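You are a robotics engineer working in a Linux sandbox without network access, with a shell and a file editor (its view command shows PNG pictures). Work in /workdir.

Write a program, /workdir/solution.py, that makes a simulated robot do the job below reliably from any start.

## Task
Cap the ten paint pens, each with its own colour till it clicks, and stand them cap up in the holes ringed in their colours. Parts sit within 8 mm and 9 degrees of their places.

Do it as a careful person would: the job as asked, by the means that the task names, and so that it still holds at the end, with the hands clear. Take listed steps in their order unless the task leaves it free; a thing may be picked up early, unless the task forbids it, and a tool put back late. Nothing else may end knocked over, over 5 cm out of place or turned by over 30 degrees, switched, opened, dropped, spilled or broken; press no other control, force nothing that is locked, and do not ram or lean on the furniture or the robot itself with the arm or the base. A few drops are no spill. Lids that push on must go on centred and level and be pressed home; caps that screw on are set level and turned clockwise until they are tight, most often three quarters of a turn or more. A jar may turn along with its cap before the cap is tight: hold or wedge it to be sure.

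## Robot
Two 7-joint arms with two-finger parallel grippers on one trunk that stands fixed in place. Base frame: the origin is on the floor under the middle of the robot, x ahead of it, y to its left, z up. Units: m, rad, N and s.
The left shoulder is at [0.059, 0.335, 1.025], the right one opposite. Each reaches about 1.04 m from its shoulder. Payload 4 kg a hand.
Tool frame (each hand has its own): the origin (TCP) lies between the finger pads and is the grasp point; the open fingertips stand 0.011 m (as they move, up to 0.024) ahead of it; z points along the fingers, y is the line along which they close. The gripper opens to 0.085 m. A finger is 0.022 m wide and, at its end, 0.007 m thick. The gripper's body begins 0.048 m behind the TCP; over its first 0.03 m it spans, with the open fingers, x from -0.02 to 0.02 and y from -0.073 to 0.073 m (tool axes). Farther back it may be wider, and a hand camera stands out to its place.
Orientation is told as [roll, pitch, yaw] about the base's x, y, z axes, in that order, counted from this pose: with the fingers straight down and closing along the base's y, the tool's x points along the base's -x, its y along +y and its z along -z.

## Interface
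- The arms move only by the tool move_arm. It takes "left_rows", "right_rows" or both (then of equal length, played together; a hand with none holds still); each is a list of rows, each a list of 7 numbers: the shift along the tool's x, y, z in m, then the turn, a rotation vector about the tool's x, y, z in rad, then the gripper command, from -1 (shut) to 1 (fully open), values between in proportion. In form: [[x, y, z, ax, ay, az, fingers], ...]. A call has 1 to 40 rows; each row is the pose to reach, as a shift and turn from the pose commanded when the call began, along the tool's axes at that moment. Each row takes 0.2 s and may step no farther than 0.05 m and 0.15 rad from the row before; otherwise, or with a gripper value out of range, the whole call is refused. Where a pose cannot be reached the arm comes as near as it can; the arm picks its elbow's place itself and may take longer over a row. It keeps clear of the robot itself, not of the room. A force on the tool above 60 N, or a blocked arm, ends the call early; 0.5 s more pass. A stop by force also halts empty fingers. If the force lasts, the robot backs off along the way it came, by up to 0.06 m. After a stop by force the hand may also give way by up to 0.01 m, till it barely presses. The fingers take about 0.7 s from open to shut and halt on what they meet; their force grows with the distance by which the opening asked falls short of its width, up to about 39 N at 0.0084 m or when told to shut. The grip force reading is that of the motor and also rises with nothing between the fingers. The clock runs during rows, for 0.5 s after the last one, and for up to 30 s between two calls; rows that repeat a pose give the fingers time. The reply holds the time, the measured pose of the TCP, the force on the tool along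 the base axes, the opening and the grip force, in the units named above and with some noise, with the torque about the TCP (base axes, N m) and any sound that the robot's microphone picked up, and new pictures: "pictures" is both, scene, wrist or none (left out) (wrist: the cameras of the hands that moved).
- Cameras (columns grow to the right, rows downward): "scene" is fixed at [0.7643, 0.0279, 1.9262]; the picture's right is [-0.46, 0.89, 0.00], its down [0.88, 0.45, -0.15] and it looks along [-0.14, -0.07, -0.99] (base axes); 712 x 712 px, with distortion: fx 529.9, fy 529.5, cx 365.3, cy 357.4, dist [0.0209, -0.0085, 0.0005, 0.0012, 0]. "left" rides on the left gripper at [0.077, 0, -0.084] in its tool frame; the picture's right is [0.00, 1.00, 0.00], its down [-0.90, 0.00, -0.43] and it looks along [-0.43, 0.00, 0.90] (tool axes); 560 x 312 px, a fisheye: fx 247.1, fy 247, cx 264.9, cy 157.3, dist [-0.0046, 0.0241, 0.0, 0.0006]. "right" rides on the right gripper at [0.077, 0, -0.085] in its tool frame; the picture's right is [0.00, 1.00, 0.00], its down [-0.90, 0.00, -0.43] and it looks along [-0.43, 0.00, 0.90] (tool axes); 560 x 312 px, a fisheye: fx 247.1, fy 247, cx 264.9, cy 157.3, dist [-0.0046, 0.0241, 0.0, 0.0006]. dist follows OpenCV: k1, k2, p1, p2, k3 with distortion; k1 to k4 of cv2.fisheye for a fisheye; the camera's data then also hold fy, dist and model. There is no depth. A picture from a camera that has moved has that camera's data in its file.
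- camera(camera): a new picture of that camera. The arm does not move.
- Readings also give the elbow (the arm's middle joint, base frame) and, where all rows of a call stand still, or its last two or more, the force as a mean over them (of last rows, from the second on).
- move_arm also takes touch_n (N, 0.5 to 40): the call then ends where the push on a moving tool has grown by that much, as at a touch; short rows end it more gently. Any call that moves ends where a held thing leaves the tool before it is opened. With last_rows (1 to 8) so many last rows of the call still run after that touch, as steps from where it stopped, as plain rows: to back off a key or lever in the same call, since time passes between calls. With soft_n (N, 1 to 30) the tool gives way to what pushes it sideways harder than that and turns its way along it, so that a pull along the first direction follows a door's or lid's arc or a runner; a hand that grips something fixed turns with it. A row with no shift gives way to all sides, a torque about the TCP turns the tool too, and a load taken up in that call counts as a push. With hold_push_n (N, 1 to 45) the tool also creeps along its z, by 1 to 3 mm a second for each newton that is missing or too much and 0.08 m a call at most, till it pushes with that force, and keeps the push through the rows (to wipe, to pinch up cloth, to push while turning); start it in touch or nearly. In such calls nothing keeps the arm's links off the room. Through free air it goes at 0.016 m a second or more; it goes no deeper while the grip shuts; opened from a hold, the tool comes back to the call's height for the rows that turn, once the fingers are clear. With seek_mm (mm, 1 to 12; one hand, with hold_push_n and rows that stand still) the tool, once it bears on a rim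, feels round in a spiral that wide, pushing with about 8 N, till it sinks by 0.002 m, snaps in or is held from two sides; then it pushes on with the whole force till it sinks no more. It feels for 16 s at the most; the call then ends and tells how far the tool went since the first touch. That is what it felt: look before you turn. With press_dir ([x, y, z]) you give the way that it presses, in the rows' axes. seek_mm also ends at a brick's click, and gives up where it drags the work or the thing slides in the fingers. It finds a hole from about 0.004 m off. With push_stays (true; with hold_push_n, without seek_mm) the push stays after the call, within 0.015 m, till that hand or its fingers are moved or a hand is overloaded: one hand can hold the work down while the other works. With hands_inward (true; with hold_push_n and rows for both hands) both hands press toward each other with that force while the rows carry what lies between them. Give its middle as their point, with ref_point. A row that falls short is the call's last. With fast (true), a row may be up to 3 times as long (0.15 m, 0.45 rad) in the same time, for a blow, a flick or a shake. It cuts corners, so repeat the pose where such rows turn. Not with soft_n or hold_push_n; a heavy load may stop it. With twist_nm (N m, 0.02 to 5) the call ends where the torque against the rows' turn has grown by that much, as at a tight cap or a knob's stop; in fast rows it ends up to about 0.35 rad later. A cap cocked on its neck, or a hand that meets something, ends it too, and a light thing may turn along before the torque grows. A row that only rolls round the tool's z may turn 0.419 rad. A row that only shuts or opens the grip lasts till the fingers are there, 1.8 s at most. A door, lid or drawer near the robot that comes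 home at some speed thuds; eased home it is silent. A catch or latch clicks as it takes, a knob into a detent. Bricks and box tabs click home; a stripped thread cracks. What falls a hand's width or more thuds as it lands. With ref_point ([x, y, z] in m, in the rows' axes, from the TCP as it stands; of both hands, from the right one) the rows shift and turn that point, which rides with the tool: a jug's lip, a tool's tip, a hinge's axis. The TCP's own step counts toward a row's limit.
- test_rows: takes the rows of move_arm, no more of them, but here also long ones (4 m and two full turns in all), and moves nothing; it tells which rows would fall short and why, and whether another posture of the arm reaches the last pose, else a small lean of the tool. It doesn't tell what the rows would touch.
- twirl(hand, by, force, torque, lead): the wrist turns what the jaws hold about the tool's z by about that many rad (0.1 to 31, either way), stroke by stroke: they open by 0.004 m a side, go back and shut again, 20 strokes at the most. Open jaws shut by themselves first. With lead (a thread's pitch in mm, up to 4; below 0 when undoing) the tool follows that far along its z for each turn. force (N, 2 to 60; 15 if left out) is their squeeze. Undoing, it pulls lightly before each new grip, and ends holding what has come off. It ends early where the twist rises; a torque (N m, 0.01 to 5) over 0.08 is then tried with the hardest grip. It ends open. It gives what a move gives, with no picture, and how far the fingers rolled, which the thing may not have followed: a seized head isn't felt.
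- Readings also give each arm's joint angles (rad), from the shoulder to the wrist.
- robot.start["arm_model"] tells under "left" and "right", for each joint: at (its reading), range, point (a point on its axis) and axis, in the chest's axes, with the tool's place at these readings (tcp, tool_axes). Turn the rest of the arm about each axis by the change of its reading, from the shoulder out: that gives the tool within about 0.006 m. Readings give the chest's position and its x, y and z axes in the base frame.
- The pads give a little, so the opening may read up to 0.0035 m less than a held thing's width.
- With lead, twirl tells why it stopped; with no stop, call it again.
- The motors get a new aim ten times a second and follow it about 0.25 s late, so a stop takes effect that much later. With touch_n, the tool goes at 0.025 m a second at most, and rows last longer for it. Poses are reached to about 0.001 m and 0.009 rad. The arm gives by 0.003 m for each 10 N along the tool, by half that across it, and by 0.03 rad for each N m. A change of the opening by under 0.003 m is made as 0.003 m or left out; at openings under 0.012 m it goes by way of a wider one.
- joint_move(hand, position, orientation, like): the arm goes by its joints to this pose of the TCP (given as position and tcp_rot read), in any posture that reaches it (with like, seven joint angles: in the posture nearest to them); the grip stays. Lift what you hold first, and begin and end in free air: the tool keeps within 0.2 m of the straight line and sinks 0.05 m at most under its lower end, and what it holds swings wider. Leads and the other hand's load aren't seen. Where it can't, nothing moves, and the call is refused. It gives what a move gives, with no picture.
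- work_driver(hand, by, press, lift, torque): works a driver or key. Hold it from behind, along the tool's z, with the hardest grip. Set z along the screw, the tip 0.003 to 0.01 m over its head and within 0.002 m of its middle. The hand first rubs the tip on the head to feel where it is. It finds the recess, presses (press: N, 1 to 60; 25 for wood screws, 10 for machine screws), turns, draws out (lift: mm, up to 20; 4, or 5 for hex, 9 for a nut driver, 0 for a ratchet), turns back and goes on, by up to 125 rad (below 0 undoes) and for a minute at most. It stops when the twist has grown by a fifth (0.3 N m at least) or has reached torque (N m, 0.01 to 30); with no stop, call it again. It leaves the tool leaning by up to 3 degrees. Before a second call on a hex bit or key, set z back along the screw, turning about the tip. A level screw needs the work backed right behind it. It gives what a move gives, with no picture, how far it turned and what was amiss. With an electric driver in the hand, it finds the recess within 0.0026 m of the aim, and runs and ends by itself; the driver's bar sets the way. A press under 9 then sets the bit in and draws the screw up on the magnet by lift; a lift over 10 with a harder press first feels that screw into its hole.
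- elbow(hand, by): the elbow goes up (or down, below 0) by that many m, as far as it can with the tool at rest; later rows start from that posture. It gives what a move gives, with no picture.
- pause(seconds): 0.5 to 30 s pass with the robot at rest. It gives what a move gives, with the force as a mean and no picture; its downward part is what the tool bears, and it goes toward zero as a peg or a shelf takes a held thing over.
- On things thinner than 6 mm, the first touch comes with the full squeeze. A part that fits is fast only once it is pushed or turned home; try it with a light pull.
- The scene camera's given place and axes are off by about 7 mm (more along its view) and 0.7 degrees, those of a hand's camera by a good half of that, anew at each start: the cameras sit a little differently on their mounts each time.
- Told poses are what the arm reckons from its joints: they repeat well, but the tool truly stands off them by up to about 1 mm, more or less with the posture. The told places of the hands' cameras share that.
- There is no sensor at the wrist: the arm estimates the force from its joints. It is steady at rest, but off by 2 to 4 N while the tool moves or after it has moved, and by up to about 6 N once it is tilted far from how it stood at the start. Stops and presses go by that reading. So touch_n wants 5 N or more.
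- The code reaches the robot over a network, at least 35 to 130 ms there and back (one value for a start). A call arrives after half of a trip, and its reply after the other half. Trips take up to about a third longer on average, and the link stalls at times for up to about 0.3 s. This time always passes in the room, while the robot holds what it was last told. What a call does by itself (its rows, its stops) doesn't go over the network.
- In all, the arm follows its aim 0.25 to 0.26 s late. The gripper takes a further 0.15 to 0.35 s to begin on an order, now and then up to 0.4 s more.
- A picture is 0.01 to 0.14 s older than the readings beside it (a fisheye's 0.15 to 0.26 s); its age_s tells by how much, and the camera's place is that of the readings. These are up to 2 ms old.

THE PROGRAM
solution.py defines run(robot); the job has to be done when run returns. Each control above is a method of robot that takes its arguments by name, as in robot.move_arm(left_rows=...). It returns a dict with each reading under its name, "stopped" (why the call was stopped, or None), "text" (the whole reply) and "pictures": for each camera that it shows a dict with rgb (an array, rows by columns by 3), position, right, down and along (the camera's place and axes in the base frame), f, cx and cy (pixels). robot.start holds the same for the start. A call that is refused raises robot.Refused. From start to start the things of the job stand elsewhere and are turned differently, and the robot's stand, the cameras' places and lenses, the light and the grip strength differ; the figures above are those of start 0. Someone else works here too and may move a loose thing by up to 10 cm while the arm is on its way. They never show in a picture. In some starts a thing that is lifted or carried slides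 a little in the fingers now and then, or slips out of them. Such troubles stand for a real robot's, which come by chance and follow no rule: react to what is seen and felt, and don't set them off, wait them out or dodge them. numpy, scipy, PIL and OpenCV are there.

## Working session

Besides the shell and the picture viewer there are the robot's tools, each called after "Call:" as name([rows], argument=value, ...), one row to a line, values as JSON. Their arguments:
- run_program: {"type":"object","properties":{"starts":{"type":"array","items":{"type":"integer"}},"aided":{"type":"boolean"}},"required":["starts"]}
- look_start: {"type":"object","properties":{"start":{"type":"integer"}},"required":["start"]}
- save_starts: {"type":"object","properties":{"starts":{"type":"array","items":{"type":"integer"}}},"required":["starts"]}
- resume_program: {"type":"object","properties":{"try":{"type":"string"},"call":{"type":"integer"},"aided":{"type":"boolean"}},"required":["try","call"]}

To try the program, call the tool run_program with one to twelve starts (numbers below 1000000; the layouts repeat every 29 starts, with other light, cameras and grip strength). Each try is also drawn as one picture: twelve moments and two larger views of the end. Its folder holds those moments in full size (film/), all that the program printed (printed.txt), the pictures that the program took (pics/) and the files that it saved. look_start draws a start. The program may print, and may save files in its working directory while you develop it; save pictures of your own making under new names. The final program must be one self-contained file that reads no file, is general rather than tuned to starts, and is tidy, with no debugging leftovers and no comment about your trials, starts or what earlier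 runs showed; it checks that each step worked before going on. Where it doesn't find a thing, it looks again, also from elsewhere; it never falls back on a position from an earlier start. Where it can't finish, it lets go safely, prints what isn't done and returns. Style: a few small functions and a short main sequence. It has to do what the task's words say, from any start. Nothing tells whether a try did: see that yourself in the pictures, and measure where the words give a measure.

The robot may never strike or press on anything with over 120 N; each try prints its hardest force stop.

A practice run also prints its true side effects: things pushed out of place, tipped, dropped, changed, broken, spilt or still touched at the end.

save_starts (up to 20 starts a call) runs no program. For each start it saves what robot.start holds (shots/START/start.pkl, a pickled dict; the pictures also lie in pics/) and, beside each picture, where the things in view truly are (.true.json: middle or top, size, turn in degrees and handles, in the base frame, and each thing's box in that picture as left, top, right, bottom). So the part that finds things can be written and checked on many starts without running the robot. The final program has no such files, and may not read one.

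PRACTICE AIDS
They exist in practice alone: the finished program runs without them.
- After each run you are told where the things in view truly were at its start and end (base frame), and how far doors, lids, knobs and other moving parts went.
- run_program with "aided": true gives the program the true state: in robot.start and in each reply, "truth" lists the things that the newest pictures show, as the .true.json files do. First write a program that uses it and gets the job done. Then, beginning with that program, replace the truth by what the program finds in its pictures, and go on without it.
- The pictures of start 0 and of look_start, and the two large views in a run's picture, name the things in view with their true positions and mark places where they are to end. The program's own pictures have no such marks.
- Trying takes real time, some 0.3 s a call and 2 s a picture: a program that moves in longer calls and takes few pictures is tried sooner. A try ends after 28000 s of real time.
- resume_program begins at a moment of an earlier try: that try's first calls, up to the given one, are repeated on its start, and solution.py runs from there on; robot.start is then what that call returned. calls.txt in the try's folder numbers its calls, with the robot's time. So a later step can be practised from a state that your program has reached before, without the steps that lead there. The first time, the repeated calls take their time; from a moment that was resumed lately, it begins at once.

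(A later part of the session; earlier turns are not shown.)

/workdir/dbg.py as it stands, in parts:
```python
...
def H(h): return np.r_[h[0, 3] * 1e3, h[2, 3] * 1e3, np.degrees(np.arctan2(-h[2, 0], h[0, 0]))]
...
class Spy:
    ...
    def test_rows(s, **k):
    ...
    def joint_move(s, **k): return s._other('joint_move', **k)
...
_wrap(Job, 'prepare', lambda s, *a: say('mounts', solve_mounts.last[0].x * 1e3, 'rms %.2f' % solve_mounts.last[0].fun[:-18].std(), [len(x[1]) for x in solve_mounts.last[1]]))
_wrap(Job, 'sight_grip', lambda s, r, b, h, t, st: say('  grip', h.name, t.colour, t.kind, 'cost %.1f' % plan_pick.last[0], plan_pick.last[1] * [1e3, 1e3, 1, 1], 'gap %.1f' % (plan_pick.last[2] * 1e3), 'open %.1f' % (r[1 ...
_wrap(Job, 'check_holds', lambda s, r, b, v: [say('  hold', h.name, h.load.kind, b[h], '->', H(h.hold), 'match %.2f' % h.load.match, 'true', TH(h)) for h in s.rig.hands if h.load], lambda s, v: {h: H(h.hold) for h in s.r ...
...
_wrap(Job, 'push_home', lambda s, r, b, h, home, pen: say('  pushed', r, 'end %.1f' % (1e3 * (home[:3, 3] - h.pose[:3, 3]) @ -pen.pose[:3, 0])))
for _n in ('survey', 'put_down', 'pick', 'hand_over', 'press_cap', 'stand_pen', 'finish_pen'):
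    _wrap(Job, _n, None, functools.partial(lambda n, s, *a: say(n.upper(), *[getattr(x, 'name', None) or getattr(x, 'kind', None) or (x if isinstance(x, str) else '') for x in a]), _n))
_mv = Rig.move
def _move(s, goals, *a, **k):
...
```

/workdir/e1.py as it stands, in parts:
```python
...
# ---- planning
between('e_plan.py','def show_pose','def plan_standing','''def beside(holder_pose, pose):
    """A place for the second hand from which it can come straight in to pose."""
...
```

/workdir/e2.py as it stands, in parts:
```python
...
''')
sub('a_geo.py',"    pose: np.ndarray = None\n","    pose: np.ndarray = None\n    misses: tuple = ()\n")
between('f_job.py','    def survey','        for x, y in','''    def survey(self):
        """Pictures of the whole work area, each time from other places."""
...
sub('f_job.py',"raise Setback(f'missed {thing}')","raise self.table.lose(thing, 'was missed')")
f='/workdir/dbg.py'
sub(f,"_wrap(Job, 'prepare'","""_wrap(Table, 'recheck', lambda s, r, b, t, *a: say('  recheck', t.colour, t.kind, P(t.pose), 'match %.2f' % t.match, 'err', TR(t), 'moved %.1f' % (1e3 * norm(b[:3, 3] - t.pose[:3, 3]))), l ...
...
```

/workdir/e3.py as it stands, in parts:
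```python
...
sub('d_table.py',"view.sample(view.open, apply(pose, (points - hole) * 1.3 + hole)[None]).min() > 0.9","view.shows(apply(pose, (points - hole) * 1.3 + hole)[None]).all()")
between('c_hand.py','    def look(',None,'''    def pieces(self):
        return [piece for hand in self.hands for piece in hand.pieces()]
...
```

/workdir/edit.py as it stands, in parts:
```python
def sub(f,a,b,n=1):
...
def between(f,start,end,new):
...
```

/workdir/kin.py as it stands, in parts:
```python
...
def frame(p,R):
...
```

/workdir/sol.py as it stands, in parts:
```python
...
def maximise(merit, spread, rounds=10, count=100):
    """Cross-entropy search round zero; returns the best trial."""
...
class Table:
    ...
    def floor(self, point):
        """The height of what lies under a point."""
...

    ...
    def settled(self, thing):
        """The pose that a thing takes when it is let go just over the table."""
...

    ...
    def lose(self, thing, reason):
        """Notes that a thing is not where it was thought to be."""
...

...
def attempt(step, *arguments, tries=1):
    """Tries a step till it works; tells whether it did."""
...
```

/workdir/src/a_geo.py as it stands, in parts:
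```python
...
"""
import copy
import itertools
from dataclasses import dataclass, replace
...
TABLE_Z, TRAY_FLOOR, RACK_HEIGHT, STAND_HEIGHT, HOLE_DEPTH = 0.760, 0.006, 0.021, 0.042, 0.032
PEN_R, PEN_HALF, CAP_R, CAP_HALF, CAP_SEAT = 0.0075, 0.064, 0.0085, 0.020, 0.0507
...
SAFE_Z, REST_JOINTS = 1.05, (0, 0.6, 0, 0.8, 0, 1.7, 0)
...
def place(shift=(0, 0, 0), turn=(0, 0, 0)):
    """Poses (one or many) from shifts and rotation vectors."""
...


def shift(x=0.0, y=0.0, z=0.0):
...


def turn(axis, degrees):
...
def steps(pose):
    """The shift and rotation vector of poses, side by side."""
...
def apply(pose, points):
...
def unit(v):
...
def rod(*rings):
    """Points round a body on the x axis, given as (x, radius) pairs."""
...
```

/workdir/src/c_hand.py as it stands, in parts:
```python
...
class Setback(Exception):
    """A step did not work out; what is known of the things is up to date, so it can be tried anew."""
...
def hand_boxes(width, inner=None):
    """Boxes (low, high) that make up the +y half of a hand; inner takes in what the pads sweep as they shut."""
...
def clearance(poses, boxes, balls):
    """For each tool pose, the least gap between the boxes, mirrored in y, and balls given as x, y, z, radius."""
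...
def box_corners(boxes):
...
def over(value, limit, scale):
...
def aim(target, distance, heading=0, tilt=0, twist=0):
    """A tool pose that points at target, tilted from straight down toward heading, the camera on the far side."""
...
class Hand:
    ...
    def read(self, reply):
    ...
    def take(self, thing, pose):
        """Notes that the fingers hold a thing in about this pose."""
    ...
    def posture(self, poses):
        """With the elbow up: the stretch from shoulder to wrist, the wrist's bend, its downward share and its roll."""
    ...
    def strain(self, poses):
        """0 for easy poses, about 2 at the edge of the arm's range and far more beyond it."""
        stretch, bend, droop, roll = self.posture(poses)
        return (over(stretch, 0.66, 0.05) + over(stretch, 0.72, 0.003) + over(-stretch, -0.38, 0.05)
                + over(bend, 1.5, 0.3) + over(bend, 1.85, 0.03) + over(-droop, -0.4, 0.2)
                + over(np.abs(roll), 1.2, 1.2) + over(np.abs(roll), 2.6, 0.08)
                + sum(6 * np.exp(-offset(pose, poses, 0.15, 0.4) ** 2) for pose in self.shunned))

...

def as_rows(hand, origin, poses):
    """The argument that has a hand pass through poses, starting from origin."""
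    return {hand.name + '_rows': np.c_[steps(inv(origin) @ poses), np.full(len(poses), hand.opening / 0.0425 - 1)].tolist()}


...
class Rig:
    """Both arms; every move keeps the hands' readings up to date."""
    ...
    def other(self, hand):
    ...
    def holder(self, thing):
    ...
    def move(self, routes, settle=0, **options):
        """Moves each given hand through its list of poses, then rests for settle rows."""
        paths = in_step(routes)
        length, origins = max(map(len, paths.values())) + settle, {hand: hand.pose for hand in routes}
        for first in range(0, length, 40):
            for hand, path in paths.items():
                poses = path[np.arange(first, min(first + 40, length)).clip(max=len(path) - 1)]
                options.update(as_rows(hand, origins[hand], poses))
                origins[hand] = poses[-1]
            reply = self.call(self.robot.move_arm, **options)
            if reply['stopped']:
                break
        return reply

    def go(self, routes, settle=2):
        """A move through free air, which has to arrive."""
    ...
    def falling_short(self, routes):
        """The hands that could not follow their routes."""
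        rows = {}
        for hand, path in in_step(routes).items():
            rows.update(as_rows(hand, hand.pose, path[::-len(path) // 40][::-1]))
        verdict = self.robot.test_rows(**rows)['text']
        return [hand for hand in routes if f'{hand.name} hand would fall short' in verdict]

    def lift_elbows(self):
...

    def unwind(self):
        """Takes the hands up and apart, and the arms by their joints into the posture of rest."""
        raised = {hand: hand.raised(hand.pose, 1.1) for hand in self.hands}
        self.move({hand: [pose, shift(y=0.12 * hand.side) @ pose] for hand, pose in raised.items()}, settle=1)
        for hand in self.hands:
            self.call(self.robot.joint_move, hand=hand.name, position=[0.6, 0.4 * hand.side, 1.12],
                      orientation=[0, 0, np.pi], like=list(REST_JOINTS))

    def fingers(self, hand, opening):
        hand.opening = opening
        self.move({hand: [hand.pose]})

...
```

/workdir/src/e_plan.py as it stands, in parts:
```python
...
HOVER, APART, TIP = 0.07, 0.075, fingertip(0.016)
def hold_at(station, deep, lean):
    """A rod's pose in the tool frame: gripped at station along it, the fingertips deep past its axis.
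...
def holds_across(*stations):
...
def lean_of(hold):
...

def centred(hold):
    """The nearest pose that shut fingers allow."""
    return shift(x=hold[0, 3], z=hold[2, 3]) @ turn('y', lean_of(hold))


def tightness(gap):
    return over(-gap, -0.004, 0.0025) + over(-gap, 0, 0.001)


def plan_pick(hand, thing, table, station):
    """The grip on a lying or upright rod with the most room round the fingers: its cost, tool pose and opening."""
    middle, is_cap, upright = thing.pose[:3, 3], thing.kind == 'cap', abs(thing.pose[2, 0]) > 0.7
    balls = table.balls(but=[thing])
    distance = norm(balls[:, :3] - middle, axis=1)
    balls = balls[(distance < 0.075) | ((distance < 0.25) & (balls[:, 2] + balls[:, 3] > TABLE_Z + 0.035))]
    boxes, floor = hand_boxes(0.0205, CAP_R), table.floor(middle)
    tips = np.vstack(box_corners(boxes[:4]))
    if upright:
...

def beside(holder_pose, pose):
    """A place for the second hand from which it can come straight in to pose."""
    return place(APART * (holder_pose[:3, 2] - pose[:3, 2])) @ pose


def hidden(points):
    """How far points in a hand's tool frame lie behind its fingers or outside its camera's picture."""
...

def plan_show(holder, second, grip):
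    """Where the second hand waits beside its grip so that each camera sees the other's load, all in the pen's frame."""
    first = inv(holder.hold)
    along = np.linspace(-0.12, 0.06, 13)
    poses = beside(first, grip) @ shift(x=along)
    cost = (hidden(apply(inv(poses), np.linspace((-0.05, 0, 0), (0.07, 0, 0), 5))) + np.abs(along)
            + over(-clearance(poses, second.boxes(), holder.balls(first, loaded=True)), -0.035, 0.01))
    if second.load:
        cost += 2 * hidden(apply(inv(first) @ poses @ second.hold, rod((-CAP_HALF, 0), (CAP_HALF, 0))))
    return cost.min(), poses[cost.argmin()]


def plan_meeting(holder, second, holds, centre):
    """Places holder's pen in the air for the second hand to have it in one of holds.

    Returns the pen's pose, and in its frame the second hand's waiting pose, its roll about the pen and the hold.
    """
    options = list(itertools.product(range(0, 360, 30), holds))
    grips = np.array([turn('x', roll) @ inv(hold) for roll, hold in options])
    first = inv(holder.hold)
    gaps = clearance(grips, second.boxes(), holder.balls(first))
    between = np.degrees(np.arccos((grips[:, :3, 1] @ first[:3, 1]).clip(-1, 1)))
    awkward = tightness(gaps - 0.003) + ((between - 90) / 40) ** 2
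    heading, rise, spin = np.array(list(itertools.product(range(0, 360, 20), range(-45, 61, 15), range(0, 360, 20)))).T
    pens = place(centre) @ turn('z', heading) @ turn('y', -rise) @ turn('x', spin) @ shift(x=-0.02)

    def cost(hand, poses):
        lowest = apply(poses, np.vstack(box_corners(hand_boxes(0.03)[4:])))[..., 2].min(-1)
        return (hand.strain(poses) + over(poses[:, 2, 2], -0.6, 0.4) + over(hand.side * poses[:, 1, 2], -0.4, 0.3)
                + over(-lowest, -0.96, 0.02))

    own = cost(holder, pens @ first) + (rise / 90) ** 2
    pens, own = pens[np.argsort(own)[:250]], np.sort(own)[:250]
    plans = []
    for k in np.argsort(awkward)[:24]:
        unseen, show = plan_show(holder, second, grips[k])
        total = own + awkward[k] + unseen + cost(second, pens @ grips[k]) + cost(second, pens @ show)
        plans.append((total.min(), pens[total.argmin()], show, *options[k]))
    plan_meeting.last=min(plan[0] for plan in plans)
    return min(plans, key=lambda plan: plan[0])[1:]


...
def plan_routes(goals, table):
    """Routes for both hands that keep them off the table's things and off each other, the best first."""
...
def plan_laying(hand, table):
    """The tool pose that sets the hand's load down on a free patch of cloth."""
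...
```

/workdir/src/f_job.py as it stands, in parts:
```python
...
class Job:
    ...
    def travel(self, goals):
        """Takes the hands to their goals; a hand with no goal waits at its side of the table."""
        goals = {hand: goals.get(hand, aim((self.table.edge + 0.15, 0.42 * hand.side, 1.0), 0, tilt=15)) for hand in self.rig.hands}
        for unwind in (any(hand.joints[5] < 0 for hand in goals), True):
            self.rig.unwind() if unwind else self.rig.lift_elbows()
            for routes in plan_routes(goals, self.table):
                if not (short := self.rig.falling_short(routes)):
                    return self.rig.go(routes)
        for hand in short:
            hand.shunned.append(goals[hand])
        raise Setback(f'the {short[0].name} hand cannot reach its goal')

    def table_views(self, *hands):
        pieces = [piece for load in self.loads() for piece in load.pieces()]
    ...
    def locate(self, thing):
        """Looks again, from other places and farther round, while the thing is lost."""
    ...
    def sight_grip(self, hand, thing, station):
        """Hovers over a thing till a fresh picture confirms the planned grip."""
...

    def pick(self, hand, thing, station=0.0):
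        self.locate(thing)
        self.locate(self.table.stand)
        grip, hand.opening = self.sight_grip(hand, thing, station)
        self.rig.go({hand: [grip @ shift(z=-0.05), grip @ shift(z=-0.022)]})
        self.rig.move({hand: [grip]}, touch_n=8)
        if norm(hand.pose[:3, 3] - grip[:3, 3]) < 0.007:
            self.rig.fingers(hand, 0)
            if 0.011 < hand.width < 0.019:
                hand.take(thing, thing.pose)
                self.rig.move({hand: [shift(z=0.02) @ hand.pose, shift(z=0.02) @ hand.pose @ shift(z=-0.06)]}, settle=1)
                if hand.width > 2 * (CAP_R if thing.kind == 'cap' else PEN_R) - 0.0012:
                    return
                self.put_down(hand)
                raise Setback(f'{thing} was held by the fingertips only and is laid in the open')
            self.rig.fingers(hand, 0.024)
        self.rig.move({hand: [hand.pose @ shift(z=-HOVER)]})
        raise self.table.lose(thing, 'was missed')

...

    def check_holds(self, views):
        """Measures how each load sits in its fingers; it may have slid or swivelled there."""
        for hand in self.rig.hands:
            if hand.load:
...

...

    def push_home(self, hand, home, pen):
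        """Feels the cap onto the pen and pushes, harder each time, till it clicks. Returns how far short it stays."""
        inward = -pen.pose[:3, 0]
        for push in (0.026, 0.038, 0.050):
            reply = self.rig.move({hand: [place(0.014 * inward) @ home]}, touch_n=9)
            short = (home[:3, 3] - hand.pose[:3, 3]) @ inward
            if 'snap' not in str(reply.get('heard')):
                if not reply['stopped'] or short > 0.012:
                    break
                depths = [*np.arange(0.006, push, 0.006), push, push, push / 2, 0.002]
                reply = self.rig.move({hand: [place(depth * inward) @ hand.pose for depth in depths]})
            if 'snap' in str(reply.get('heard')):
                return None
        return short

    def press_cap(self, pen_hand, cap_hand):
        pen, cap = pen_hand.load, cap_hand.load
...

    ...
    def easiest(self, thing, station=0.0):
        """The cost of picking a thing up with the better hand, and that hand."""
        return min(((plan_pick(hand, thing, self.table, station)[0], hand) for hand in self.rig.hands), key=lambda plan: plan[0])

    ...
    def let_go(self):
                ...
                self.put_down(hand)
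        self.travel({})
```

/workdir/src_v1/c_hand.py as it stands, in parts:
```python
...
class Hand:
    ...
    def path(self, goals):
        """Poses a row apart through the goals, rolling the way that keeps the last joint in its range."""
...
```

```bash
cd /workdir && cat > holds.py <<'E'
import re,sys,glob
import numpy as np
np.set_printoptions(suppress=True,precision=1,linewidth=200)
rows=[]
for run in sys.argv[1:]:
  for f in sorted(glob.glob(f'runs/{run}*/log.txt')):
    col=tag=''
    for l in open(f):
        if 'FINISH_PEN' in l: col=l.split()[-1]
        m=re.search(r' p\d+ (PRESS_CAP|HAND_OVER|STAND_PEN)',l)
        if m: tag=m[1][:5]
        m=re.search(r' p(\d+) +hold (\w+) (cap|pen|capped pen) \[(.*?)\] -> \[(.*?)\] match (\S+) true \(array\(\[(.*?)\]\), (\d+), (\d+)',l)
        if m:
            b,a=(np.array(m[k].split(),float) for k in(4,5)); t=np.array(m[7].split(','),float)
            rows.append((f[5:-8].replace('_start',':'),m[1],col,tag,m[3],b,a,t,float(m[6]),int(m[8])-int(m[9])))
print(len(rows))
for kind in('cap','pen','capped pen'):
  for tag in('PRESS','HAND_','STAND'):
    R=[r for r in rows if r[4]==kind and r[3]==tag]
    if R:
        e=np.array([np.r_[r[6][:2]-r[7][:2],r[9]] for r in R]); print(kind,tag,len(R),'median',np.median(e,0),'p90',np.percentile(abs(e-np.median(e,0)),90,0),'max',abs(e).max(0))
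for r in rows:
    eb=np.linalg.norm(r[5][:2]-r[7][:2]); ea=np.linalg.norm(r[6][:2]-r[7][:2])
    if eb>5 or ea>4.5 or abs(r[9])>4 or abs((r[5][2]-r[6][2]+180)%360-180)>7: print(*r[:5],r[5],'->',r[6],'true',r[7][:2],r[8],'tilt err',r[9],'BAD'*int(ea>4.5 or abs(r[9])>4))
E
python3 holds.py 013
```

```text
217
cap PRESS 41 median [0.  0.7 0. ] p90 [6.6 1.6 5. ] max [14.4 20.7 19. ]
pen PRESS 81 median [-1.1  0.2  0. ] p90 [1.2 1.7 2. ] max [ 4.2 12.3 13. ]
pen HAND_ 4 median [-0.7  0.8  0.5] p90 [0.4 1.3 0.5] max [0.9 2.1 1. ]
capped pen HAND_ 47 median [-0.8  0.2  0. ] p90 [1.8 2.1 3.4] max [6.4 4.  5. ]
capped pen STAND 44 median [ 0.4 -0.1  0. ] p90 [2.  1.7 2. ] max [2.5 3.4 3. ]
013:0 83 yellow PRESS cap [ 12.2  19.8 177.7] -> [  11.    18.6 -174.2] true [11.3 16.6] 0.57 tilt err -8 BAD
013:12 32 teal PRESS cap [ 0.9 24.6 82.9] -> [ 7.4 23.1 64.6] true [-0.8 21.7] 0.82 tilt err -5 BAD
013:12 34 teal PRESS cap [ 7.4 23.1 64.6] -> [-0.1 23.1 84.7] true [-0.1 21.6] 0.83 tilt err -1 
013:2 19 black HAND_ capped pen [  9.   21.7 -21.2] -> [ 12.1  20.  -29.4] true [12.6 22. ] 0.56 tilt err -5 BAD
013:2 32 teal PRESS cap [ 0.8 22.9 85.2] -> [ 6.  25.2 68. ] true [-0.6 23.4] 0.82 tilt err 19 BAD
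013:2 34 teal PRESS cap [ 6.  25.2 68. ] -> [ 0.1 23.6 79.6] true [-0.8 21.8] 0.84 tilt err -1 
013:3 23 brown PRESS pen [  1.   18.4 -24.8] -> [  1.8  13.7 -25.6] true [-0.3 18.4] 0.63 tilt err -1 BAD
013:3 25 brown PRESS pen [  1.8  13.7 -25.6] -> [  3.5   8.5 -26.2] true [-0.5 18.6] 0.65 tilt err -7 BAD
013:3 27 brown PRESS pen [  3.5   8.5 -26.2] -> [  2.7   6.5 -24.4] true [-1.5 18.8] 0.58 tilt err -13 BAD
013:3 29 brown PRESS pen [  2.7   6.5 -24.4] -> [  2.1   6.6 -24.5] true [-1.  18.9] 0.57 tilt err -10 BAD
013:8 48 teal PRESS cap [  -0.3   19.  -179.8] -> [  -1.2   21.2 -172. ] true [-1.2 19.2] 0.81 tilt err -6 BAD
013:8 68 black HAND_ capped pen [ 10.2  21.3 -23.2] -> [  5.5  23.6 -27.6] true [11.9 21.3] 0.49 tilt err -4 BAD
013:8 91 brown HAND_ capped pen [ 10.   23.9 -19.5] -> [ 12.7  23.1 -25.4] true [11.1 23.3] 0.57 tilt err -5 BAD
013:8 100 red PRESS cap [-0.5 24.1 88.4] -> [-6.7 30.2 89.4] true [-1.5 23.8] 0.47 tilt err -1 BAD
013:8 102 red PRESS cap [-6.7 30.2 89.4] -> [-9.5 33.7 92.8] true [-1.9 23.8] 0.59 tilt err -5 BAD
013:8 104 red PRESS cap [-9.5 33.7 92.8] -> [-14.1  38.4  91.9] true [-2.7 24.1] 0.4 tilt err 2 BAD
013:8 106 red PRESS cap [-14.1  38.4  91.9] -> [-16.8  44.9  89. ] true [-2.4 24.2] 0.42 tilt err 4 BAD
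```

```bash
cd /workdir && python3 holds.py 011 010 009 008 | cut -c1-170; cat ev_hand.py mkcache.py variants.py; ls cache | head; ls runs
```

```text
280
cap PRESS 42 median [-0.2  0.2  0. ] p90 [ 1.4  1.2 30.1] max [ 1.8  3.3 91. ]
pen PRESS 90 median [-1.   0.2  0. ] p90 [1.7 3.3 2.1] max [26.8 14.1 36. ]
pen HAND_ 7 median [-1.2  0.8  1. ] p90 [0.8 2.8 1. ] max [1.8 3.7 2. ]
capped pen PRESS 3 median [ -4.2 -13.6 -11. ] p90 [1.1 0.3 3.2] max [ 5.4 13.9 15. ]
capped pen HAND_ 72 median [-0.6 -0.1 -1. ] p90 [2.6 4.  7.9] max [ 5.8 10.8 24. ]
capped pen STAND 66 median [ 0.8 -0.3  0. ] p90 [2.3 2.3 1. ] max [ 6.8 11.8  3. ]
011:1 43 yellow STAND capped pen [-24.4  66.5  65. ] -> [-19.   66.   60.6] true [-24.6  66.5] 0.5 tilt err -3 BAD
011:1 63 brown PRESS pen [-4.2 15.5 -0.3] -> [-6.7 18.7 -3.2] true [-3.7 15.3] 0.32 tilt err -2 BAD
011:1 67 brown HAND_ capped pen [-3.1 11.8  1.4] -> [-4.  13.1 -6.9] true [-3.4 16.1] 0.39 tilt err -9 BAD
011:11 28 orange PRESS pen [12.  17.9 -8.7] -> [ 11.8  12.6 -14.7] true [11.3 18.4] 0.63 tilt err -6 BAD
011:11 30 orange HAND_ capped pen [ 11.8  12.6 -14.7] -> [ 13.3  18.  -14.8] true [11.6 18.8] 0.7 tilt err -5 BAD
011:11 79 red PRESS cap [  -0.2   20.1 -179.3] -> [   0.5   21.4 -178.5] true [ 1.  20.2] 0.89 tilt err -61 BAD
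011:11 83 red HAND_ capped pen [11.4 15.9 -1.5] -> [11.6 15.4 -8.2] true [11.3 15.3] 0.62 tilt err -7 BAD
011:11 119 brown HAND_ capped pen [12.4 23.  -8. ] -> [ 14.5  22.  -17.6] true [12.3 20.3] 0.37 tilt err -7 BAD
011:25 86 yellow PRESS cap [  -0.7   23.9 -179.4] -> [   0.4   24.  -178.6] true [ 0.2 24.1] 0.98 tilt err -91 BAD
011:3 17 brown PRESS pen [  -2.7   19.4 -152.5] -> [  -3.7   15.1 -157.9] true [ 1.5 18.2] 0.53 tilt err 6 BAD
011:3 19 brown PRESS pen [  -3.7   15.1 -157.9] -> [ -14.4   11.2 -157.8] true [ 4.1 16.9] 0.14 tilt err 36 BAD
011:3 21 brown PRESS pen [ -14.4   11.2 -157.8] -> [ -22.6    3.  -148.3] true [ 4.2 17.1] 0.24 tilt err 25 BAD
011:3 23 brown PRESS pen [ -22.6    3.  -148.3] -> [ -12.5   23.4 -102.9] true [ 4.5 16.9] 0.16 tilt err -19 BAD
011:3 25 brown PRESS pen [ -12.5   23.4 -102.9] -> [   7.3    9.9 -129.3] true [ 7.3 10.1] 0.19 tilt err -1 
011:3 30 green PRESS cap [   9.9   18.6 -179.6] -> [  10.9   18.5 -176.2] true [12.6 18.8] 0.94 tilt err -33 BAD
011:3 34 green HAND_ capped pen [11.6 15.8 -0.9] -> [12.4 12.5 -4.8] true [12.1 15.4] 0.59 tilt err -5 BAD
011:5 49 yellow PRESS pen [-4.2 14.  -0.1] -> [-4.6  8.2 -6.9] true [-3.4 15.8] 0.61 tilt err -6 BAD
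011:5 51 yellow HAND_ capped pen [-4.6  8.2 -6.9] -> [-3.7 13.9 -3.4] true [-3.4 15.6] 0.63 tilt err -3 
011:5 116 brown HAND_ capped pen [  8.8  26.1 -20.4] -> [ 16.1  19.8 -35.3] true [10.3 23.1] 0.49 tilt err -15 BAD
011:5 118 brown HAND_ capped pen [ 16.1  19.8 -35.3] -> [ 13.2  13.1 -29.4] true [ 9.2 21.6] 0.56 tilt err -14 BAD
011:5 120 brown HAND_ capped pen [ 13.2  13.1 -29.4] -> [ 13.   19.7 -34.1] true [ 8.  23.1] 0.47 tilt err -10 BAD
011:5 122 brown STAND capped pen [-15.9  72.6  74.6] -> [-12.   62.9  75.8] true [-16.1  74.7] 0.34 tilt err 0 BAD
011:5 150 orange HAND_ capped pen [ 10.   20.  -18.9] -> [ 15.   16.4 -27.1] true [11.3 20.3] 0.72 tilt err -8 BAD
011:6 32 teal HAND_ capped pen [-3.9 14.5  0.3] -> [-3.4  5.1 -9.7] true [-3.7 14.8] 0.68 tilt err -9 BAD
011:6 34 teal HAND_ capped pen [-3.4  5.1 -9.7] -> [-3.4  7.8 -9.4] true [-3.  13.8] 0.68 tilt err -8 BAD
011:6 43 red PRESS pen [12.2 15.7 -0.1] -> [12.4  5.7 -9.3] true [13.5 15.7] 0.6 tilt err -9 BAD
011:6 45 red HAND_ capped pen [12.4  5.7 -9.3] -> [12.3 12.3 -6.4] true [12.9 15.8] 0.56 tilt err -6 BAD
011:6 77 blue PRESS pen [12.4 15.9 -0.8] -> [13.3 20.2 -0.8] true [14.3 20.7] 0.48 tilt err -2 
011:6 103 brown STAND capped pen [-14.8  70.8  75. ] -> [-7.5 62.  72.4] true [-14.3  70.6] 0.31 tilt err -1 BAD
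011:7 83 blue PRESS pen [11.8 15.8 -1.8] -> [11.9 21.2  0.2] true [13.5 20.6] 0.52 tilt err 0 
011:7 96 teal HAND_ capped pen [  9.9  23.  -21.2] -> [ 13.2  16.3 -34.9] true [10.4 25.6] 0.72 tilt err -9 BAD
010:0 20 pink PRESS pen [12.2 15.3 -0.2] -> [11.1 21.5  2. ] true [12.8 15.8] 0.49 tilt err 2 BAD
010:0 22 pink HAND_ capped pen [11.1 21.5  2. ] -> [12.6 16.9 -1.2] true [12.8 16.3] 0.75 tilt err 0 
010:0 32 orange PRESS cap [  0.1  20.1 170. ] -> [ -0.6  20.9 170.1] true [-0.3 20.7] 0.94 tilt err -90 BAD
010:11 15 green PRESS cap [  -0.5   18.3 -179.4] -> [   0.1   19.3 -178.6] true [ 0.7 18.8] 0.88 tilt err -61 BAD
010:25 35 orange PRESS cap [ 10.6  29.1 178.8] -> [  11.6   20.5 -175. ] true [11.7 20.2] 0.87 tilt err 2 
010:25 37 orange HAND_ capped pen [-3.5 16.   1.7] -> [-6.8 12.5  2.8] true [-3.7 17.5] 0.24 tilt err -24 BAD
010:25 39 orange HAND_ capped pen [-6.8 12.5  2.8] -> [-8.6  6.4  8.6] true [-3.9 17.2] 0.19 tilt err -22 BAD
010:25 42 blue PRESS capped pen [-8.6  6.4  8.6] -> [-10.    3.3   9.1] true [-4.6 17.2] 0.15 tilt err -15 BAD
010:25 44 blue PRESS capped pen [-10.    3.3   9.1] -> [-8.2  4.8  3.5] true [-4.  18.2] 0.29 tilt err -11 BAD
010:25 46 blue PRESS capped pen [-8.2  4.8  3.5] -> [-7.4  4.6  2.5] true [-3.8 18.2] 0.33 tilt err -11 BAD
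from rv import *
from numpy.linalg import inv,norm
import glob,time,importlib,multiprocessing as mp
from dataclasses import replace
cv2.setNumThreads(1)
def true_hold(h,T):
    t=T.get(h.load.colour+(' pen cap' if h.load.kind=='cap' else ' paint pen'))
    if not t: return None
    q=inv(h.pose)@np.r_[t['centre'],1]; l0=S.lean_of(h.hold); ls=l0+np.arange(-30,30,.25)
    ax=(h.pose@S.turn('y',ls))[:,:3,0]; tilt=np.degrees(np.arccos(ax[:,2])); c=((tilt-t['tilt'])/.5)**2+((ls-l0)/3)**2
    if h.load.kind=='cap': c=np.minimum(c,((180-tilt-t['tilt'])/.5)**2+((ls-l0)/3)**2)
    k=T.get(h.load.colour+' pen cap')
    if h.load.kind=='capped pen' and k: c+=(norm(np.array(t['centre'])+.0507*ax-k['centre'],axis=1)/.0005)**2
    return S.shift(q[0],0,q[2])@S.turn('y',ls[c.argmin()])
def work(a):
    f,name=a; import variants; fn=getattr(variants,name); out=[]; r=np.random.default_rng(1)
    for g in pickle.load(open(f,'rb')):
        for v in g['vs']: v.shares={k:x.astype(np.float32) for k,x in v.shares.items()}; v.rgb=v.rgb.astype(np.float32); v.depth=v.depth.astype(np.float32)
        for h in g['hs']:
            if not h.load: continue
            th=true_hold(h,g['T'])
            if th is None: continue
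            for case,(d,ang) in enumerate(((.0012,1),(.008,8),(.004,22))):
                ph=r.uniform(0,6.28); pads=S.shift(z=.013); prior=S.shift(d*np.cos(ph),0,d*np.sin(ph))@pads@S.turn('y',ang*r.choice([-1,1]))@inv(pads)@th
                h.hold=prior; h.load.pose=h.pose@prior; t0=time.time()
                hold,m=fn(h,g['vs'],[p for x in g['hs'] for p in x.pieces()])
                axial=abs(th[2,0])>.5 and h.load.kind=='capped pen' and g['tag']=='stand_pen'
                e=(inv(th)@hold@np.array([{'cap':-.02,'pen':.045}.get(h.load.kind,-.064 if g['tag']=='stand_pen' else .057),0,0,1]))[:3]-np.array([{'cap':-.02,'pen':.045}.get(h.load.kind,-.064 if g['tag']=='stand_pen' else .057),0,0])
                out.append((g['run'],g['i']+2,g['tag'][:5]+' '+h.load.kind[:6],h.load.colour,case,e[2]*1e3,e[0]*1e3,m,time.time()-t0))
    return out
if __name__=='__main__':
    fs=sorted(glob.glob('cache/*.hand'))
    for name in sys.argv[1:]:
        with mp.Pool(2) as p: R=sum(p.map(work,[(f,name) for f in fs],1),[])
        pickle.dump(R,open(f'cache/{name}.res','wb')); print('==',name,'t %.2f'%np.mean([x[-1] for x in R]))
        for k in sorted({x[2] for x in R}):
            s=''
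            for c in range(3):
                A=np.array([x[5:8] for x in R if x[2]==k and x[4]==c]); a=np.abs(A[:,0]); s+='| bias %4.1f p50 %.1f p90 %4.1f >4:%2d ax90 %.1f '%(np.median(A[:,0]),np.median(a),np.percentile(a,90),(a>4).sum(),np.percentile(abs(A[:,1]),90))
            print('%-13s n%3d'%(k,len(A)),s)
"""cache of in-hand view pairs"""
from rv import *
import os
os.makedirs('cache',exist_ok=True)
def groups(L):
    i=0
    while i<len(L)-1:
        a,b=L[i],L[i+1]
        if a['tag'] in('meet','stand_pen') and b['tag']==a['tag'] and a['cam']!=b['cam'] and np.allclose(a['hands'][0]['pose'],b['hands'][0]['pose']): yield i; i+=2
        else: i+=1
for run in sys.argv[1:]:
    L=load(run); out=[]
    for i in groups(L):
        hs=hands(L[i]); cols={h.load.colour for h in hs if h.load} or set(L[i]['stood'][-1:])
        vs=[view(L[i]),view(L[i+1])]
        for v in vs:
            v.shares={k:v.shares[k].astype(np.float16) for k in cols|{'white'}}; v.rgb=v.rgb.astype(np.float16); v.picture={k:x for k,x in v.picture.items() if k!='rgb'}; v.depth=v.depth.astype(np.float16)
        out.append(dict(run=run,i=i,tag=L[i]['tag'],hs=hs,vs=vs,T={t['name']:t for r in L[i:i+2] for t in r['truth'] or []},things=L[i]['things'],stood=L[i]['stood']))
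    pickle.dump(out,open(f'cache/{run}.hand','wb')); print(run,len(out))
from sol import *
def base(hand,views,pieces):
    parts, pads, best = hand.load.parts(), hand.pose @ shift(z=TIP - 0.01), (-1, None)
    for angle in (0, -10, 10, -22, 22, -36, 36):
        if abs(angle) <= 10 or best[0] < 0.4:
            guess = pads @ turn('y', angle) @ inv(pads) @ hand.load.pose
            pose, _ = fit(parts, guess, views, (0.005, 0.0003, 0.005, 0, 0.06, 0.003))
            pose, match = fit(parts, pose, views, (0.001, 0.0005, 0.001, 0, 0.02, 0.005))
            best = max(best, (match - 0.004 * abs(angle), pose), key=lambda pair: pair[0])
    return centred(inv(hand.pose) @ best[1]),best[0]
011_start1.hand
011_start11.hand
011_start25.hand
011_start3.hand
011_start5.hand
011_start6.hand
011_start7.hand
base.res
find.res
mouth.pkl
003_start27
004_start0
005_start0
006_start0
007_start0
008_start11
008_start13
008_start15
008_start19
008_start20
008_start24
008_start25
008_start26
008_start27
008_start4
009_start0
009_start13
009_start25
010_start0
010_start11
010_start13
010_start25
011_start1
011_start11
011_start2
011_start25
011_start3
011_start5
011_start6
011_start7
012_start0
013_start0
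013_start10
013_start12
013_start2
013_start3
013_start4
013_start8
013_start9
```

```bash
cd /workdir && cat edit.py && cp -r src src_v2 && (python3 mkcache.py 013_start0 013_start2 013_start3 013_start4 013_start8 013_start9 013_start10 013_start12 > /tmp/mk.out 2>&1 &) ; cat mock.py
```

```text
def sub(f,a,b,n=1):
    f='/workdir/src/'+f if '/' not in f else f
    s=open(f).read(); assert s.count(a)>=1,(f,a); open(f,'w').write(s.replace(a,b) if n==0 else s.replace(a,b,n))
def between(f,start,end,new):
    f='/workdir/src/'+f if '/' not in f else f
    s=open(f).read(); a=s.index(start); b=s.index(end,a+1) if end else len(s); open(f,'w').write(s[:a]+new+s[b:])
"""Offline stand-in for the robot: only for catching coding errors."""
import sys,os,importlib.util,numpy as np,cv2,util,pickle
from numpy.linalg import inv,norm
sys.path.insert(0,'/workdir'); import solution as S
from solution import place,shift,turn,apply,Thing,Rotation
class Mock:
    class Refused(Exception): pass
    def __init__(s,n,events=None):
        s.start=st=util.load(n); T=util.truth(n); s.t=0; s.calls=0; s.events=events or {}; s.r=np.random.default_rng(n)
        s.h={h:S.Hand(h,st) for h in('left','right')}; s.cam={}
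        for k,h in s.h.items():
            p=st['pictures'][k]; c=place(p['position']); c[:3,:3]=np.c_[p['right'],p['down'],p['along']]; s.cam[k]=inv(h.pose)@c; h.last_joint=h.joints[6]
        s.tab=tb=S.Table(0.5); t=T['pen stand']; tb.stand.pose=place([*t['centre'][:2],.802])@turn('z',t['yaw'])
        for tr,c,sg in zip(tb.trays,('red','blue'),(1,-1)):
            t=T[c+' paint pen']; tr.pose=place([*t['centre'][:2],.76])@turn('z',t['yaw']+90)@shift(.002,.04*sg)
        for k,c in enumerate(S.PAINTS):
            t=T[c+' paint pen']; tb.pens[c].pose=place(t['centre'])@turn('z',t['yaw']+90)
            t=T.get(c+' pen cap')
            if t: tb.caps[c].pose=place(t['centre'])@turn('z',t['yaw']-90)@turn('y',t['tilt']-90)
            else:
                sg=1 if c in('blue','pink','black') else -1
                tb.caps[c].pose=tb.trays[sg<0].pose@shift((k-7)*.05,sg*.21,.008)@turn('z',s.r.uniform(0,360))
    def rods(s): return [*s.tab.pens.values(),*s.tab.caps.values()]
    def move_arm(s,touch_n=None,**k):
        out={'stopped':None}; s.calls+=1
        for n,h in s.h.items():
            if n+'_rows' not in k: continue
            R=np.array(k[n+'_rows']); assert 1<=len(R)<=40; ps=np.concatenate([np.eye(4)[None],place(R[:,:3],R[:,3:6])]); d=S.steps(inv(ps[:-1])@ps[1:])
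            assert norm(d[:,:3],axis=1).max()<=.05 and norm(d[:,3:],axis=1).max()<=.15 and abs(R[:,6]).max()<=1,d
            o=h.pose; want=(R[-1,6]+1)*.0425
            if want>.016: 
                if h.load and not s.h['left' if n=='right' else 'right'].load is h.load: s.rest(h.load)
                h.load=None
            for p in ps[1:]:
                h.pose=o@p; r=h.posture(h.pose); h.last_joint+=(r[3]-h.last_joint+np.pi)%(2*np.pi)-np.pi
                if abs(h.last_joint)>3.3 or r[0]>.735: S.say('MOCK range',n,r,h.last_joint)
                if h.load: h.load.pose=h.pose@h.hold
                oth=s.h['left' if n=='right' else 'right']
                if h.load and h.load.kind=='cap' and oth.load and oth.load.kind=='pen':
                    e=inv(oth.load.pose)@h.load.pose
                    if norm(e[1:3,3])<.008 and 0<e[0,3]<.084:
                        if e[0,0]<0 or norm(e[1:3,3])>.003: out['stopped']='touch'; break
                        if e[0,3]<.052: out['heard']='snap'; pen=oth.load; pen.kind='capped pen'; del s.tab.caps[pen.colour]; h.load=pen; h.hold=inv(h.pose)@pen.pose; break
            if want<.01 and not h.load:
                for t in s.rods():
                    b=apply(inv(h.pose),t.balls()[:,:3])
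                    if ((abs(b[:,0])<.012)&(abs(b[:,1])<h.width/2)&(b[:,2]<.028)&(b[:,2]>-.014)).any(): h.load=t; h.hold=S.centred(inv(h.pose)@t.pose); t.pose=h.pose@h.hold; break
            h.width=(.0168 if h.load.kind=='cap' else .0148) if h.load else want
        s.t+=1
        if s.calls in s.events: s.events[s.calls](s)
        for n,h in s.h.items():
            out.update({n+'_position':h.pose[:3,3],n+'_tcp_rot':Rotation.from_matrix((h.pose@turn('y',180))[:3,:3]).as_euler('xyz'),n+'_grip_width':h.width,n+'_elbow':h.shoulder+(0,0,.4),n+'_joint angles':[1]*6+[h.last_joint],n+'_contact_force':[0,0,0]})
        return {**out,'time':s.t}
    def test_rows(s,**k): return {'text':'every row is in reach'}
    def elbow(s,hand,by): return s.move_arm()
    def rest(s,t):
        if t.kind=='capped pen' and norm((s.tab.seat(t.colour)-t.pose)[:2,3])<.004: t.pose=s.tab.seat(t.colour); S.say('MOCK stood',t.colour); return
        p=t.pose[:3,3].copy(); S.say('MOCK rest',t.colour,t.kind,p*1e3); p[2]=s.tab.floor(p)+.008; t.pose=place(p)@turn('z',np.degrees(np.arctan2(t.pose[1,0],t.pose[0,0])))
    def camera(s,camera):
        h=s.h[camera]; c=h.pose@s.cam[camera]; p=dict(s.start['pictures'][camera],position=c[:3,3],right=c[:3,0],down=c[:3,1],along=c[:3,2])
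        v=S.View.__new__(S.View); v.picture=p; v.told=c; v.hand=h
        im=np.zeros((312*2,560*2,3),np.uint8); im[:]=S.GROUNDS['cloth']; L={**S.PAINTS,**S.GROUNDS}; tb=s.tab
        D=[(9,L['wood'],t.pieces()[0]) for t in tb.trays]+[(8,L['wood'],tb.stand.pieces()[0])]+[(7,L[l[0]],apply(tb.stand.pose,q)) for l,q in tb.stand.parts()]
        for t in s.rods():
            for (l,_),q in zip(t.parts(),t.pieces()): D.append((norm(q.mean(0)-c[:3,3]),L[l[0]],q))
            if t.kind=='cap' and (inv(t.pose)@c[:,3])[0]<-.02: D.append((D[-1][0]-1e-6,np.multiply(L[t.colour],.3),apply(t.pose,S.rod((-.02,.0066)))))
        for g in s.h.values(): D+=[(norm(q.mean(0)-c[:3,3]),(35,33,30),q.mean(0)+(q-q.mean(0))*.9) for q in g.pieces()]
        for _,col,q in sorted(D,key=lambda d:-d[0]):
            if apply(inv(c),q)[:,2].min()>.005:
                e=S.outline(q,c[:3,3],.001)[0]; cv2.fillPoly(im,[np.round((v.pixels(e)*2+.5)*8).astype(np.int32)],tuple(map(float,col)),cv2.LINE_8,3)
        p['rgb']=((cv2.resize(im,(560,312),interpolation=cv2.INTER_AREA)+s.r.normal(0,2,(312,560,3)))/h.gain).clip(0,255).astype(np.uint8)
        tr=[dict(name=t.colour+(' pen cap' if t.kind=='cap' else ' paint pen'),centre=t.pose[:3,3].copy(),yaw=0,tilt=0) for t in s.rods()]
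        return {'pictures':{camera:p},'truth':tr}
if __name__=='__main__': S.run(Mock(int(sys.argv[1])))
```

```bash
cd /workdir && cat > e4.py <<'E'
from edit import *
# --- arms
sub('c_hand.py','''def as_rows(hand, origin, poses):
    """The argument that has a hand pass through poses, starting from origin."""
    return {hand.name + '_rows': np.c_[steps(inv(origin) @ poses), np.full(len(poses), hand.opening / 0.0425 - 1)].tolist()}
''','''def as_rows(hand, moves):
    """The argument that has a hand make these shifts and turns."""
    return {hand.name + '_rows': np.c_[moves, np.full(len(moves), hand.opening / 0.0425 - 1)].tolist()}


def unwrapped(moves):
    """The same moves, with rotation vectors that go on past half a turn instead of flipping."""
    moves = moves.copy()
    for last, vector in zip(moves[:, 3:], moves[1:, 3:]):
        vector[:] = min(vector, vector - 2 * np.pi * unit(vector), key=lambda option: norm(option - last))
    return moves
''')
sub('c_hand.py',"options.update(as_rows(hand, origins[hand], poses))","options.update(as_rows(hand, steps(inv(origins[hand]) @ poses)))")
sub('c_hand.py','''            rows.update(as_rows(hand, hand.pose, path[::-len(path) // 40][::-1]))
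        verdict = self.robot.test_rows(**rows)['text']
''','''            rows.update(as_rows(hand, unwrapped(steps(inv(hand.pose) @ path))[::-len(path) // 40][::-1]))
        try:
            verdict = self.robot.test_rows(**rows)['text']
        except self.robot.Refused:  # too long a way to be tested
            return []
''')
between('c_hand.py','    def unwind(self):','    def fingers(','''    def unwind(self):
        """Takes the arms by their joints into the posture of rest, where the robot finds a way; the tools stay."""
        for hand in self.hands:
            with contextlib.suppress(self.robot.Refused):
                hand.read(self.robot.joint_move(hand=hand.name, position=hand.pose[:3, 3].tolist(),
                                                orientation=[0, 0, np.pi], like=list(REST_JOINTS)))

''')
sub('a_geo.py','import copy\n','import contextlib\nimport copy\n')
sub('c_hand.py','sum(6 * np.exp','sum(3 * np.exp')
between('f_job.py','        for unwind in (any','        for hand in short:','''        self.rig.lift_elbows()
        for unwind in (any(hand.joints[5] < 0 for hand in goals), True):
            if unwind:
                self.rig.move(plan_routes({hand: aim((0.58, 0.38 * hand.side, 1.12), 0) for hand in goals}, self.table)[0], settle=1)
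                self.rig.unwind()
            for routes in plan_routes(goals, self.table):
                if not (short := self.rig.falling_short(routes)):
                    return self.rig.go(routes)
''')
# --- picking
between('e_plan.py','def centred(hold):','def tightness','''def centred(hold):
    """The nearest pose that shut fingers allow."""
    return shift(x=hold[0, 3], z=hold[2, 3]) @ (turn('y', lean_of(hold)) if abs(hold[1, 0]) < 0.7 else turn('z', 90))


''')
between('e_plan.py','def plan_pick(','def beside(','''def plan_grip(hand, pose, radius, hold, spread, flip, balls, floor):
    """Varies a hold (station, deep, lean, roll) on a rod at pose for the most room round the fingers.

    Returns the cost, the tool pose and the opening.
    """
    boxes = hand_boxes(2 * radius + 0.0035, radius)
    tips = np.vstack(box_corners(boxes[:4]))

    def tools(changes):
        station, deep, lean, roll = (hold + changes).T
        return pose @ turn('x', roll) @ inv(hold_at(station, deep, lean)) @ turn('z', flip)

    def cost(changes):
        poses, aside, deeper = tools(changes), np.abs(changes[:, 0]), changes[:, 1]
        return (tightness(clearance(poses, boxes, balls)) + tightness(apply(poses, tips)[..., 2].min(1) - floor + 0.002)
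                + over(-deeper, 0, 0.004) + over(-hold[1] - deeper, 0.002, 0.001) + over(deeper, 0, 0.003)
                + over(aside, 0, 0.014) + over(aside, 1.8 * spread[0], 0.002)
                + over(np.arccos(-poses[:, 2, 2].clip(-1, 1)), 0, 0.8)
                + hand.strain(poses @ shift(z=-HOVER)) + over(hand.posture(poses)[0], 0.715, 0.003)
                + 0.1 * norm(steps(inv(hand.pose) @ poses)[:, 3:], axis=1))

    best = maximise(lambda changes: -cost(changes), np.array(spread), 9, 140)[None]
    spare = clearance(tools(best), boxes, balls)[0] - 0.003
    return cost(best)[0], tools(best)[0], 2 * radius + 0.0035 + np.clip(spare, 0, 0.006)


def plan_pick(hand, thing, table, station):
    """The best grip on an upright or lying rod; a cap with no room at its sides is taken by its two ends."""
    middle, (x, y, z) = thing.pose[:3, 3], thing.pose[:3, 0]
    balls = table.balls(but=[thing])
    distance = norm(balls[:, :3] - middle, axis=1)
    balls = balls[(distance < 0.075) | ((distance < 0.25) & (balls[:, 2] + balls[:, 3] > TABLE_Z + 0.035))]
    room = balls, table.floor(middle)
    if abs(z) > 0.7:
        return cheapest(plan_grip(hand, place(middle) @ turn('y', -90), CAP_R, (0.008, 0.008, 90, roll), (0.003, 0.002, 15, 35), 0, *room)
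                        for roll in (0, 90, 180, 270))
    pose = place(middle) @ turn('z', np.degrees(np.arctan2(y, x))) @ turn('y', -np.degrees(np.arcsin(z)))
    hold = station, 0.0055 if thing.kind == 'cap' else 0.009, 0, 180
    best = cheapest(plan_grip(hand, pose, CAP_R, hold, (0.01, 0.003, 15, 12), flip, *room) for flip in (0, 180))
    if thing.kind == 'cap' and best[0] > 1:
        cost, *endwise = cheapest(plan_grip(hand, pose @ turn('z', 90), CAP_HALF + 0.001, (0, 0.008, 0, 180), (0.004, 0.003, 15, 0), flip, *room)
                                  for flip in (0, 180))
        best = cheapest([best, (cost + 0.3, *endwise)])
    return best


''')
sub('e_plan.py','def tightness(gap):','''def cheapest(plans):
    return min(plans, key=lambda plan: plan[0])


def tightness(gap):''')
between('e_plan.py','def plan_show(','def plan_meeting(','''def plan_show(holder, second, grip):
    """Where the second hand waits beside its grip so that each camera sees the other's load, all in the pen's frame."""
    first = inv(holder.hold)
    along, ahead, away = np.array(list(itertools.product(np.linspace(-0.12, 0.06, 10), (0, 0.035, 0.07), (0, 0.025, 0.05)))).T
    poses = place(away[:, None] * first[:3, 2]) @ beside(first, grip) @ shift(x=along, z=ahead)
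    cost = (hidden(apply(inv(poses), np.linspace((-0.05, 0, 0), (0.07, 0, 0), 5))) + np.abs(along) + 3 * ahead + 5 * away
            + over(-clearance(poses, second.boxes(), holder.balls(first, loaded=True)), -0.035, 0.01))
    if second.load:
        cost += 2 * hidden(apply(inv(first) @ poses @ second.hold, rod((-CAP_HALF, 0), (CAP_HALF, 0))))
    return cost.min(), poses[cost.argmin()]


''')
sub('e_plan.py','''        total = own + awkward[k] + unseen + cost(second, pens @ grips[k]) + cost(second, pens @ show)
''','''        waiting = np.maximum(cost(second, pens @ show), cost(second, pens @ beside(first, grips[k])))
        total = own + awkward[k] + unseen + waiting + cost(second, pens @ grips[k])
''')
sub('e_plan.py',"return min(plans, key=lambda plan: plan[0])[1:]","return cheapest(plans)[1:]")
sub('f_job.py',"return min(((plan_pick(hand, thing, self.table, station)[0], hand) for hand in self.rig.hands), key=lambda plan: plan[0])","return cheapest((plan_pick(hand, thing, self.table, station)[0], hand) for hand in self.rig.hands)")
between('f_job.py','    def pick(self','    def check_holds','''    def grasp(self, hand, thing, station):
        """Shuts the fingers on a thing and lifts it."""
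        self.locate(thing)
        self.locate(self.table.stand)
        grip, opening = self.sight_grip(hand, thing, station)
        hand.opening = opening
        self.rig.go({hand: [grip @ shift(z=-0.05), grip @ shift(z=-0.022)]})
        self.rig.move({hand: [grip]}, touch_n=8)
        if norm(hand.pose[:3, 3] - grip[:3, 3]) < 0.007:
            self.rig.fingers(hand, 0)
            if 0.011 < hand.width < 0.019 < opening < 0.04 or 0.035 < hand.width < 0.042 < opening:
                hand.take(thing, thing.pose)
                return self.rig.move({hand: [shift(z=0.02) @ hand.pose, shift(z=0.02) @ hand.pose @ shift(z=-0.06)]}, settle=1)
            self.rig.fingers(hand, opening + 0.003)
        self.rig.move({hand: [hand.pose @ shift(z=-HOVER)]})
        raise self.table.lose(thing, 'was missed')

    def pick(self, hand, thing, station=0.0):
        """Picks a thing up; what is caught by its ends or by the fingertips only is laid in the open and taken anew."""
        for _ in range(3):
            self.grasp(hand, thing, station)
            if -0.0012 < hand.width - 2 * (CAP_R if thing.kind == 'cap' else PEN_R) < 0.004:
                return
            self.put_down(hand)
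        raise Setback(f'found no firm grip on {thing}')

    def release(self, hand, opening, retreat):
        hand.load = None
        self.rig.fingers(hand, opening)
        self.rig.move({hand: [hand.pose @ shift(z=-retreat)]}, settle=1)

    def put_down(self, hand):
        """Lays the load on a free patch of cloth; a pen that is held by its end changes hands first."""
        load = hand.load
        if load.kind == 'capped pen' and abs(hand.hold[2, 0]) > 0.7 and attempt(self.hand_over, hand, holds_across(-0.012, -0.03)):
            hand = self.rig.other(hand)
        if hand.load:
            pose = plan_laying(hand, self.table)
            self.travel({hand: shift(z=0.08) @ pose})
            self.rig.go({hand: [shift(z=0.03) @ pose]})
            self.rig.move({hand: [shift(z=-0.002) @ pose]}, touch_n=7)
            load.pose = self.table.settled(load)
            self.release(hand, hand.width + 0.012, HOVER)

''')
between('f_job.py','    def push_home','    def press_cap','''    def push_home(self, hand, home, pen):
        """Feels the cap onto the pen and pushes, harder each time, till it clicks. Returns how far short it stays."""
        inward, target = -pen.pose[:3, 0], home
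        for push in (0.028, 0.040, 0.052):
            reply = self.rig.move({hand: [place(0.016 * inward) @ target]}, touch_n=9)
            short, target = (home[:3, 3] - hand.pose[:3, 3]) @ inward, hand.pose
            if reply['stopped'] and short < 0.012 and 'snap' not in str(reply.get('heard')):
                depths = [*np.arange(0.006, push, 0.006), push, push, push / 2, 0.002]
                reply = self.rig.move({hand: [place(depth * inward) @ target for depth in depths]})
            elif 'snap' not in str(reply.get('heard')):
                break
            if 'snap' in str(reply.get('heard')):
                return None
        return short

''')
sub('f_job.py','''        self.travel({})''','''        self.travel({})''')
sub('/workdir/dbg.py',"""'cost %.1f' % plan_pick.last[0], plan_pick.last[1] * [1e3, 1e3, 1, 1], 'gap %.1f' % (plan_pick.last[2] * 1e3), 'open""","""'cost %.1f' % _S['cost'], H(centred(inv(r[0]) @ t.pose)), 'tilt %.0f' % np.degrees(np.arccos(-r[0][2, 2])), 'open""")
sub('/workdir/dbg.py',"_mv = Rig.move","""_pp = plan_pick
def plan_pick(*a):
    r = _pp(*a); _S['cost'] = r[0]; return r
_mv = Rig.move""")
sub('/workdir/dbg.py',"'pick', 'hand_over'","'grasp', 'hand_over'")
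E
python3 e4.py && bash mk.sh; cat /tmp/mk.out
```

```text
013_start0 29
013_start2 11
013_start3 32
013_start4 24
013_start8 43
013_start9 42
013_start10 13
013_start12 26
```

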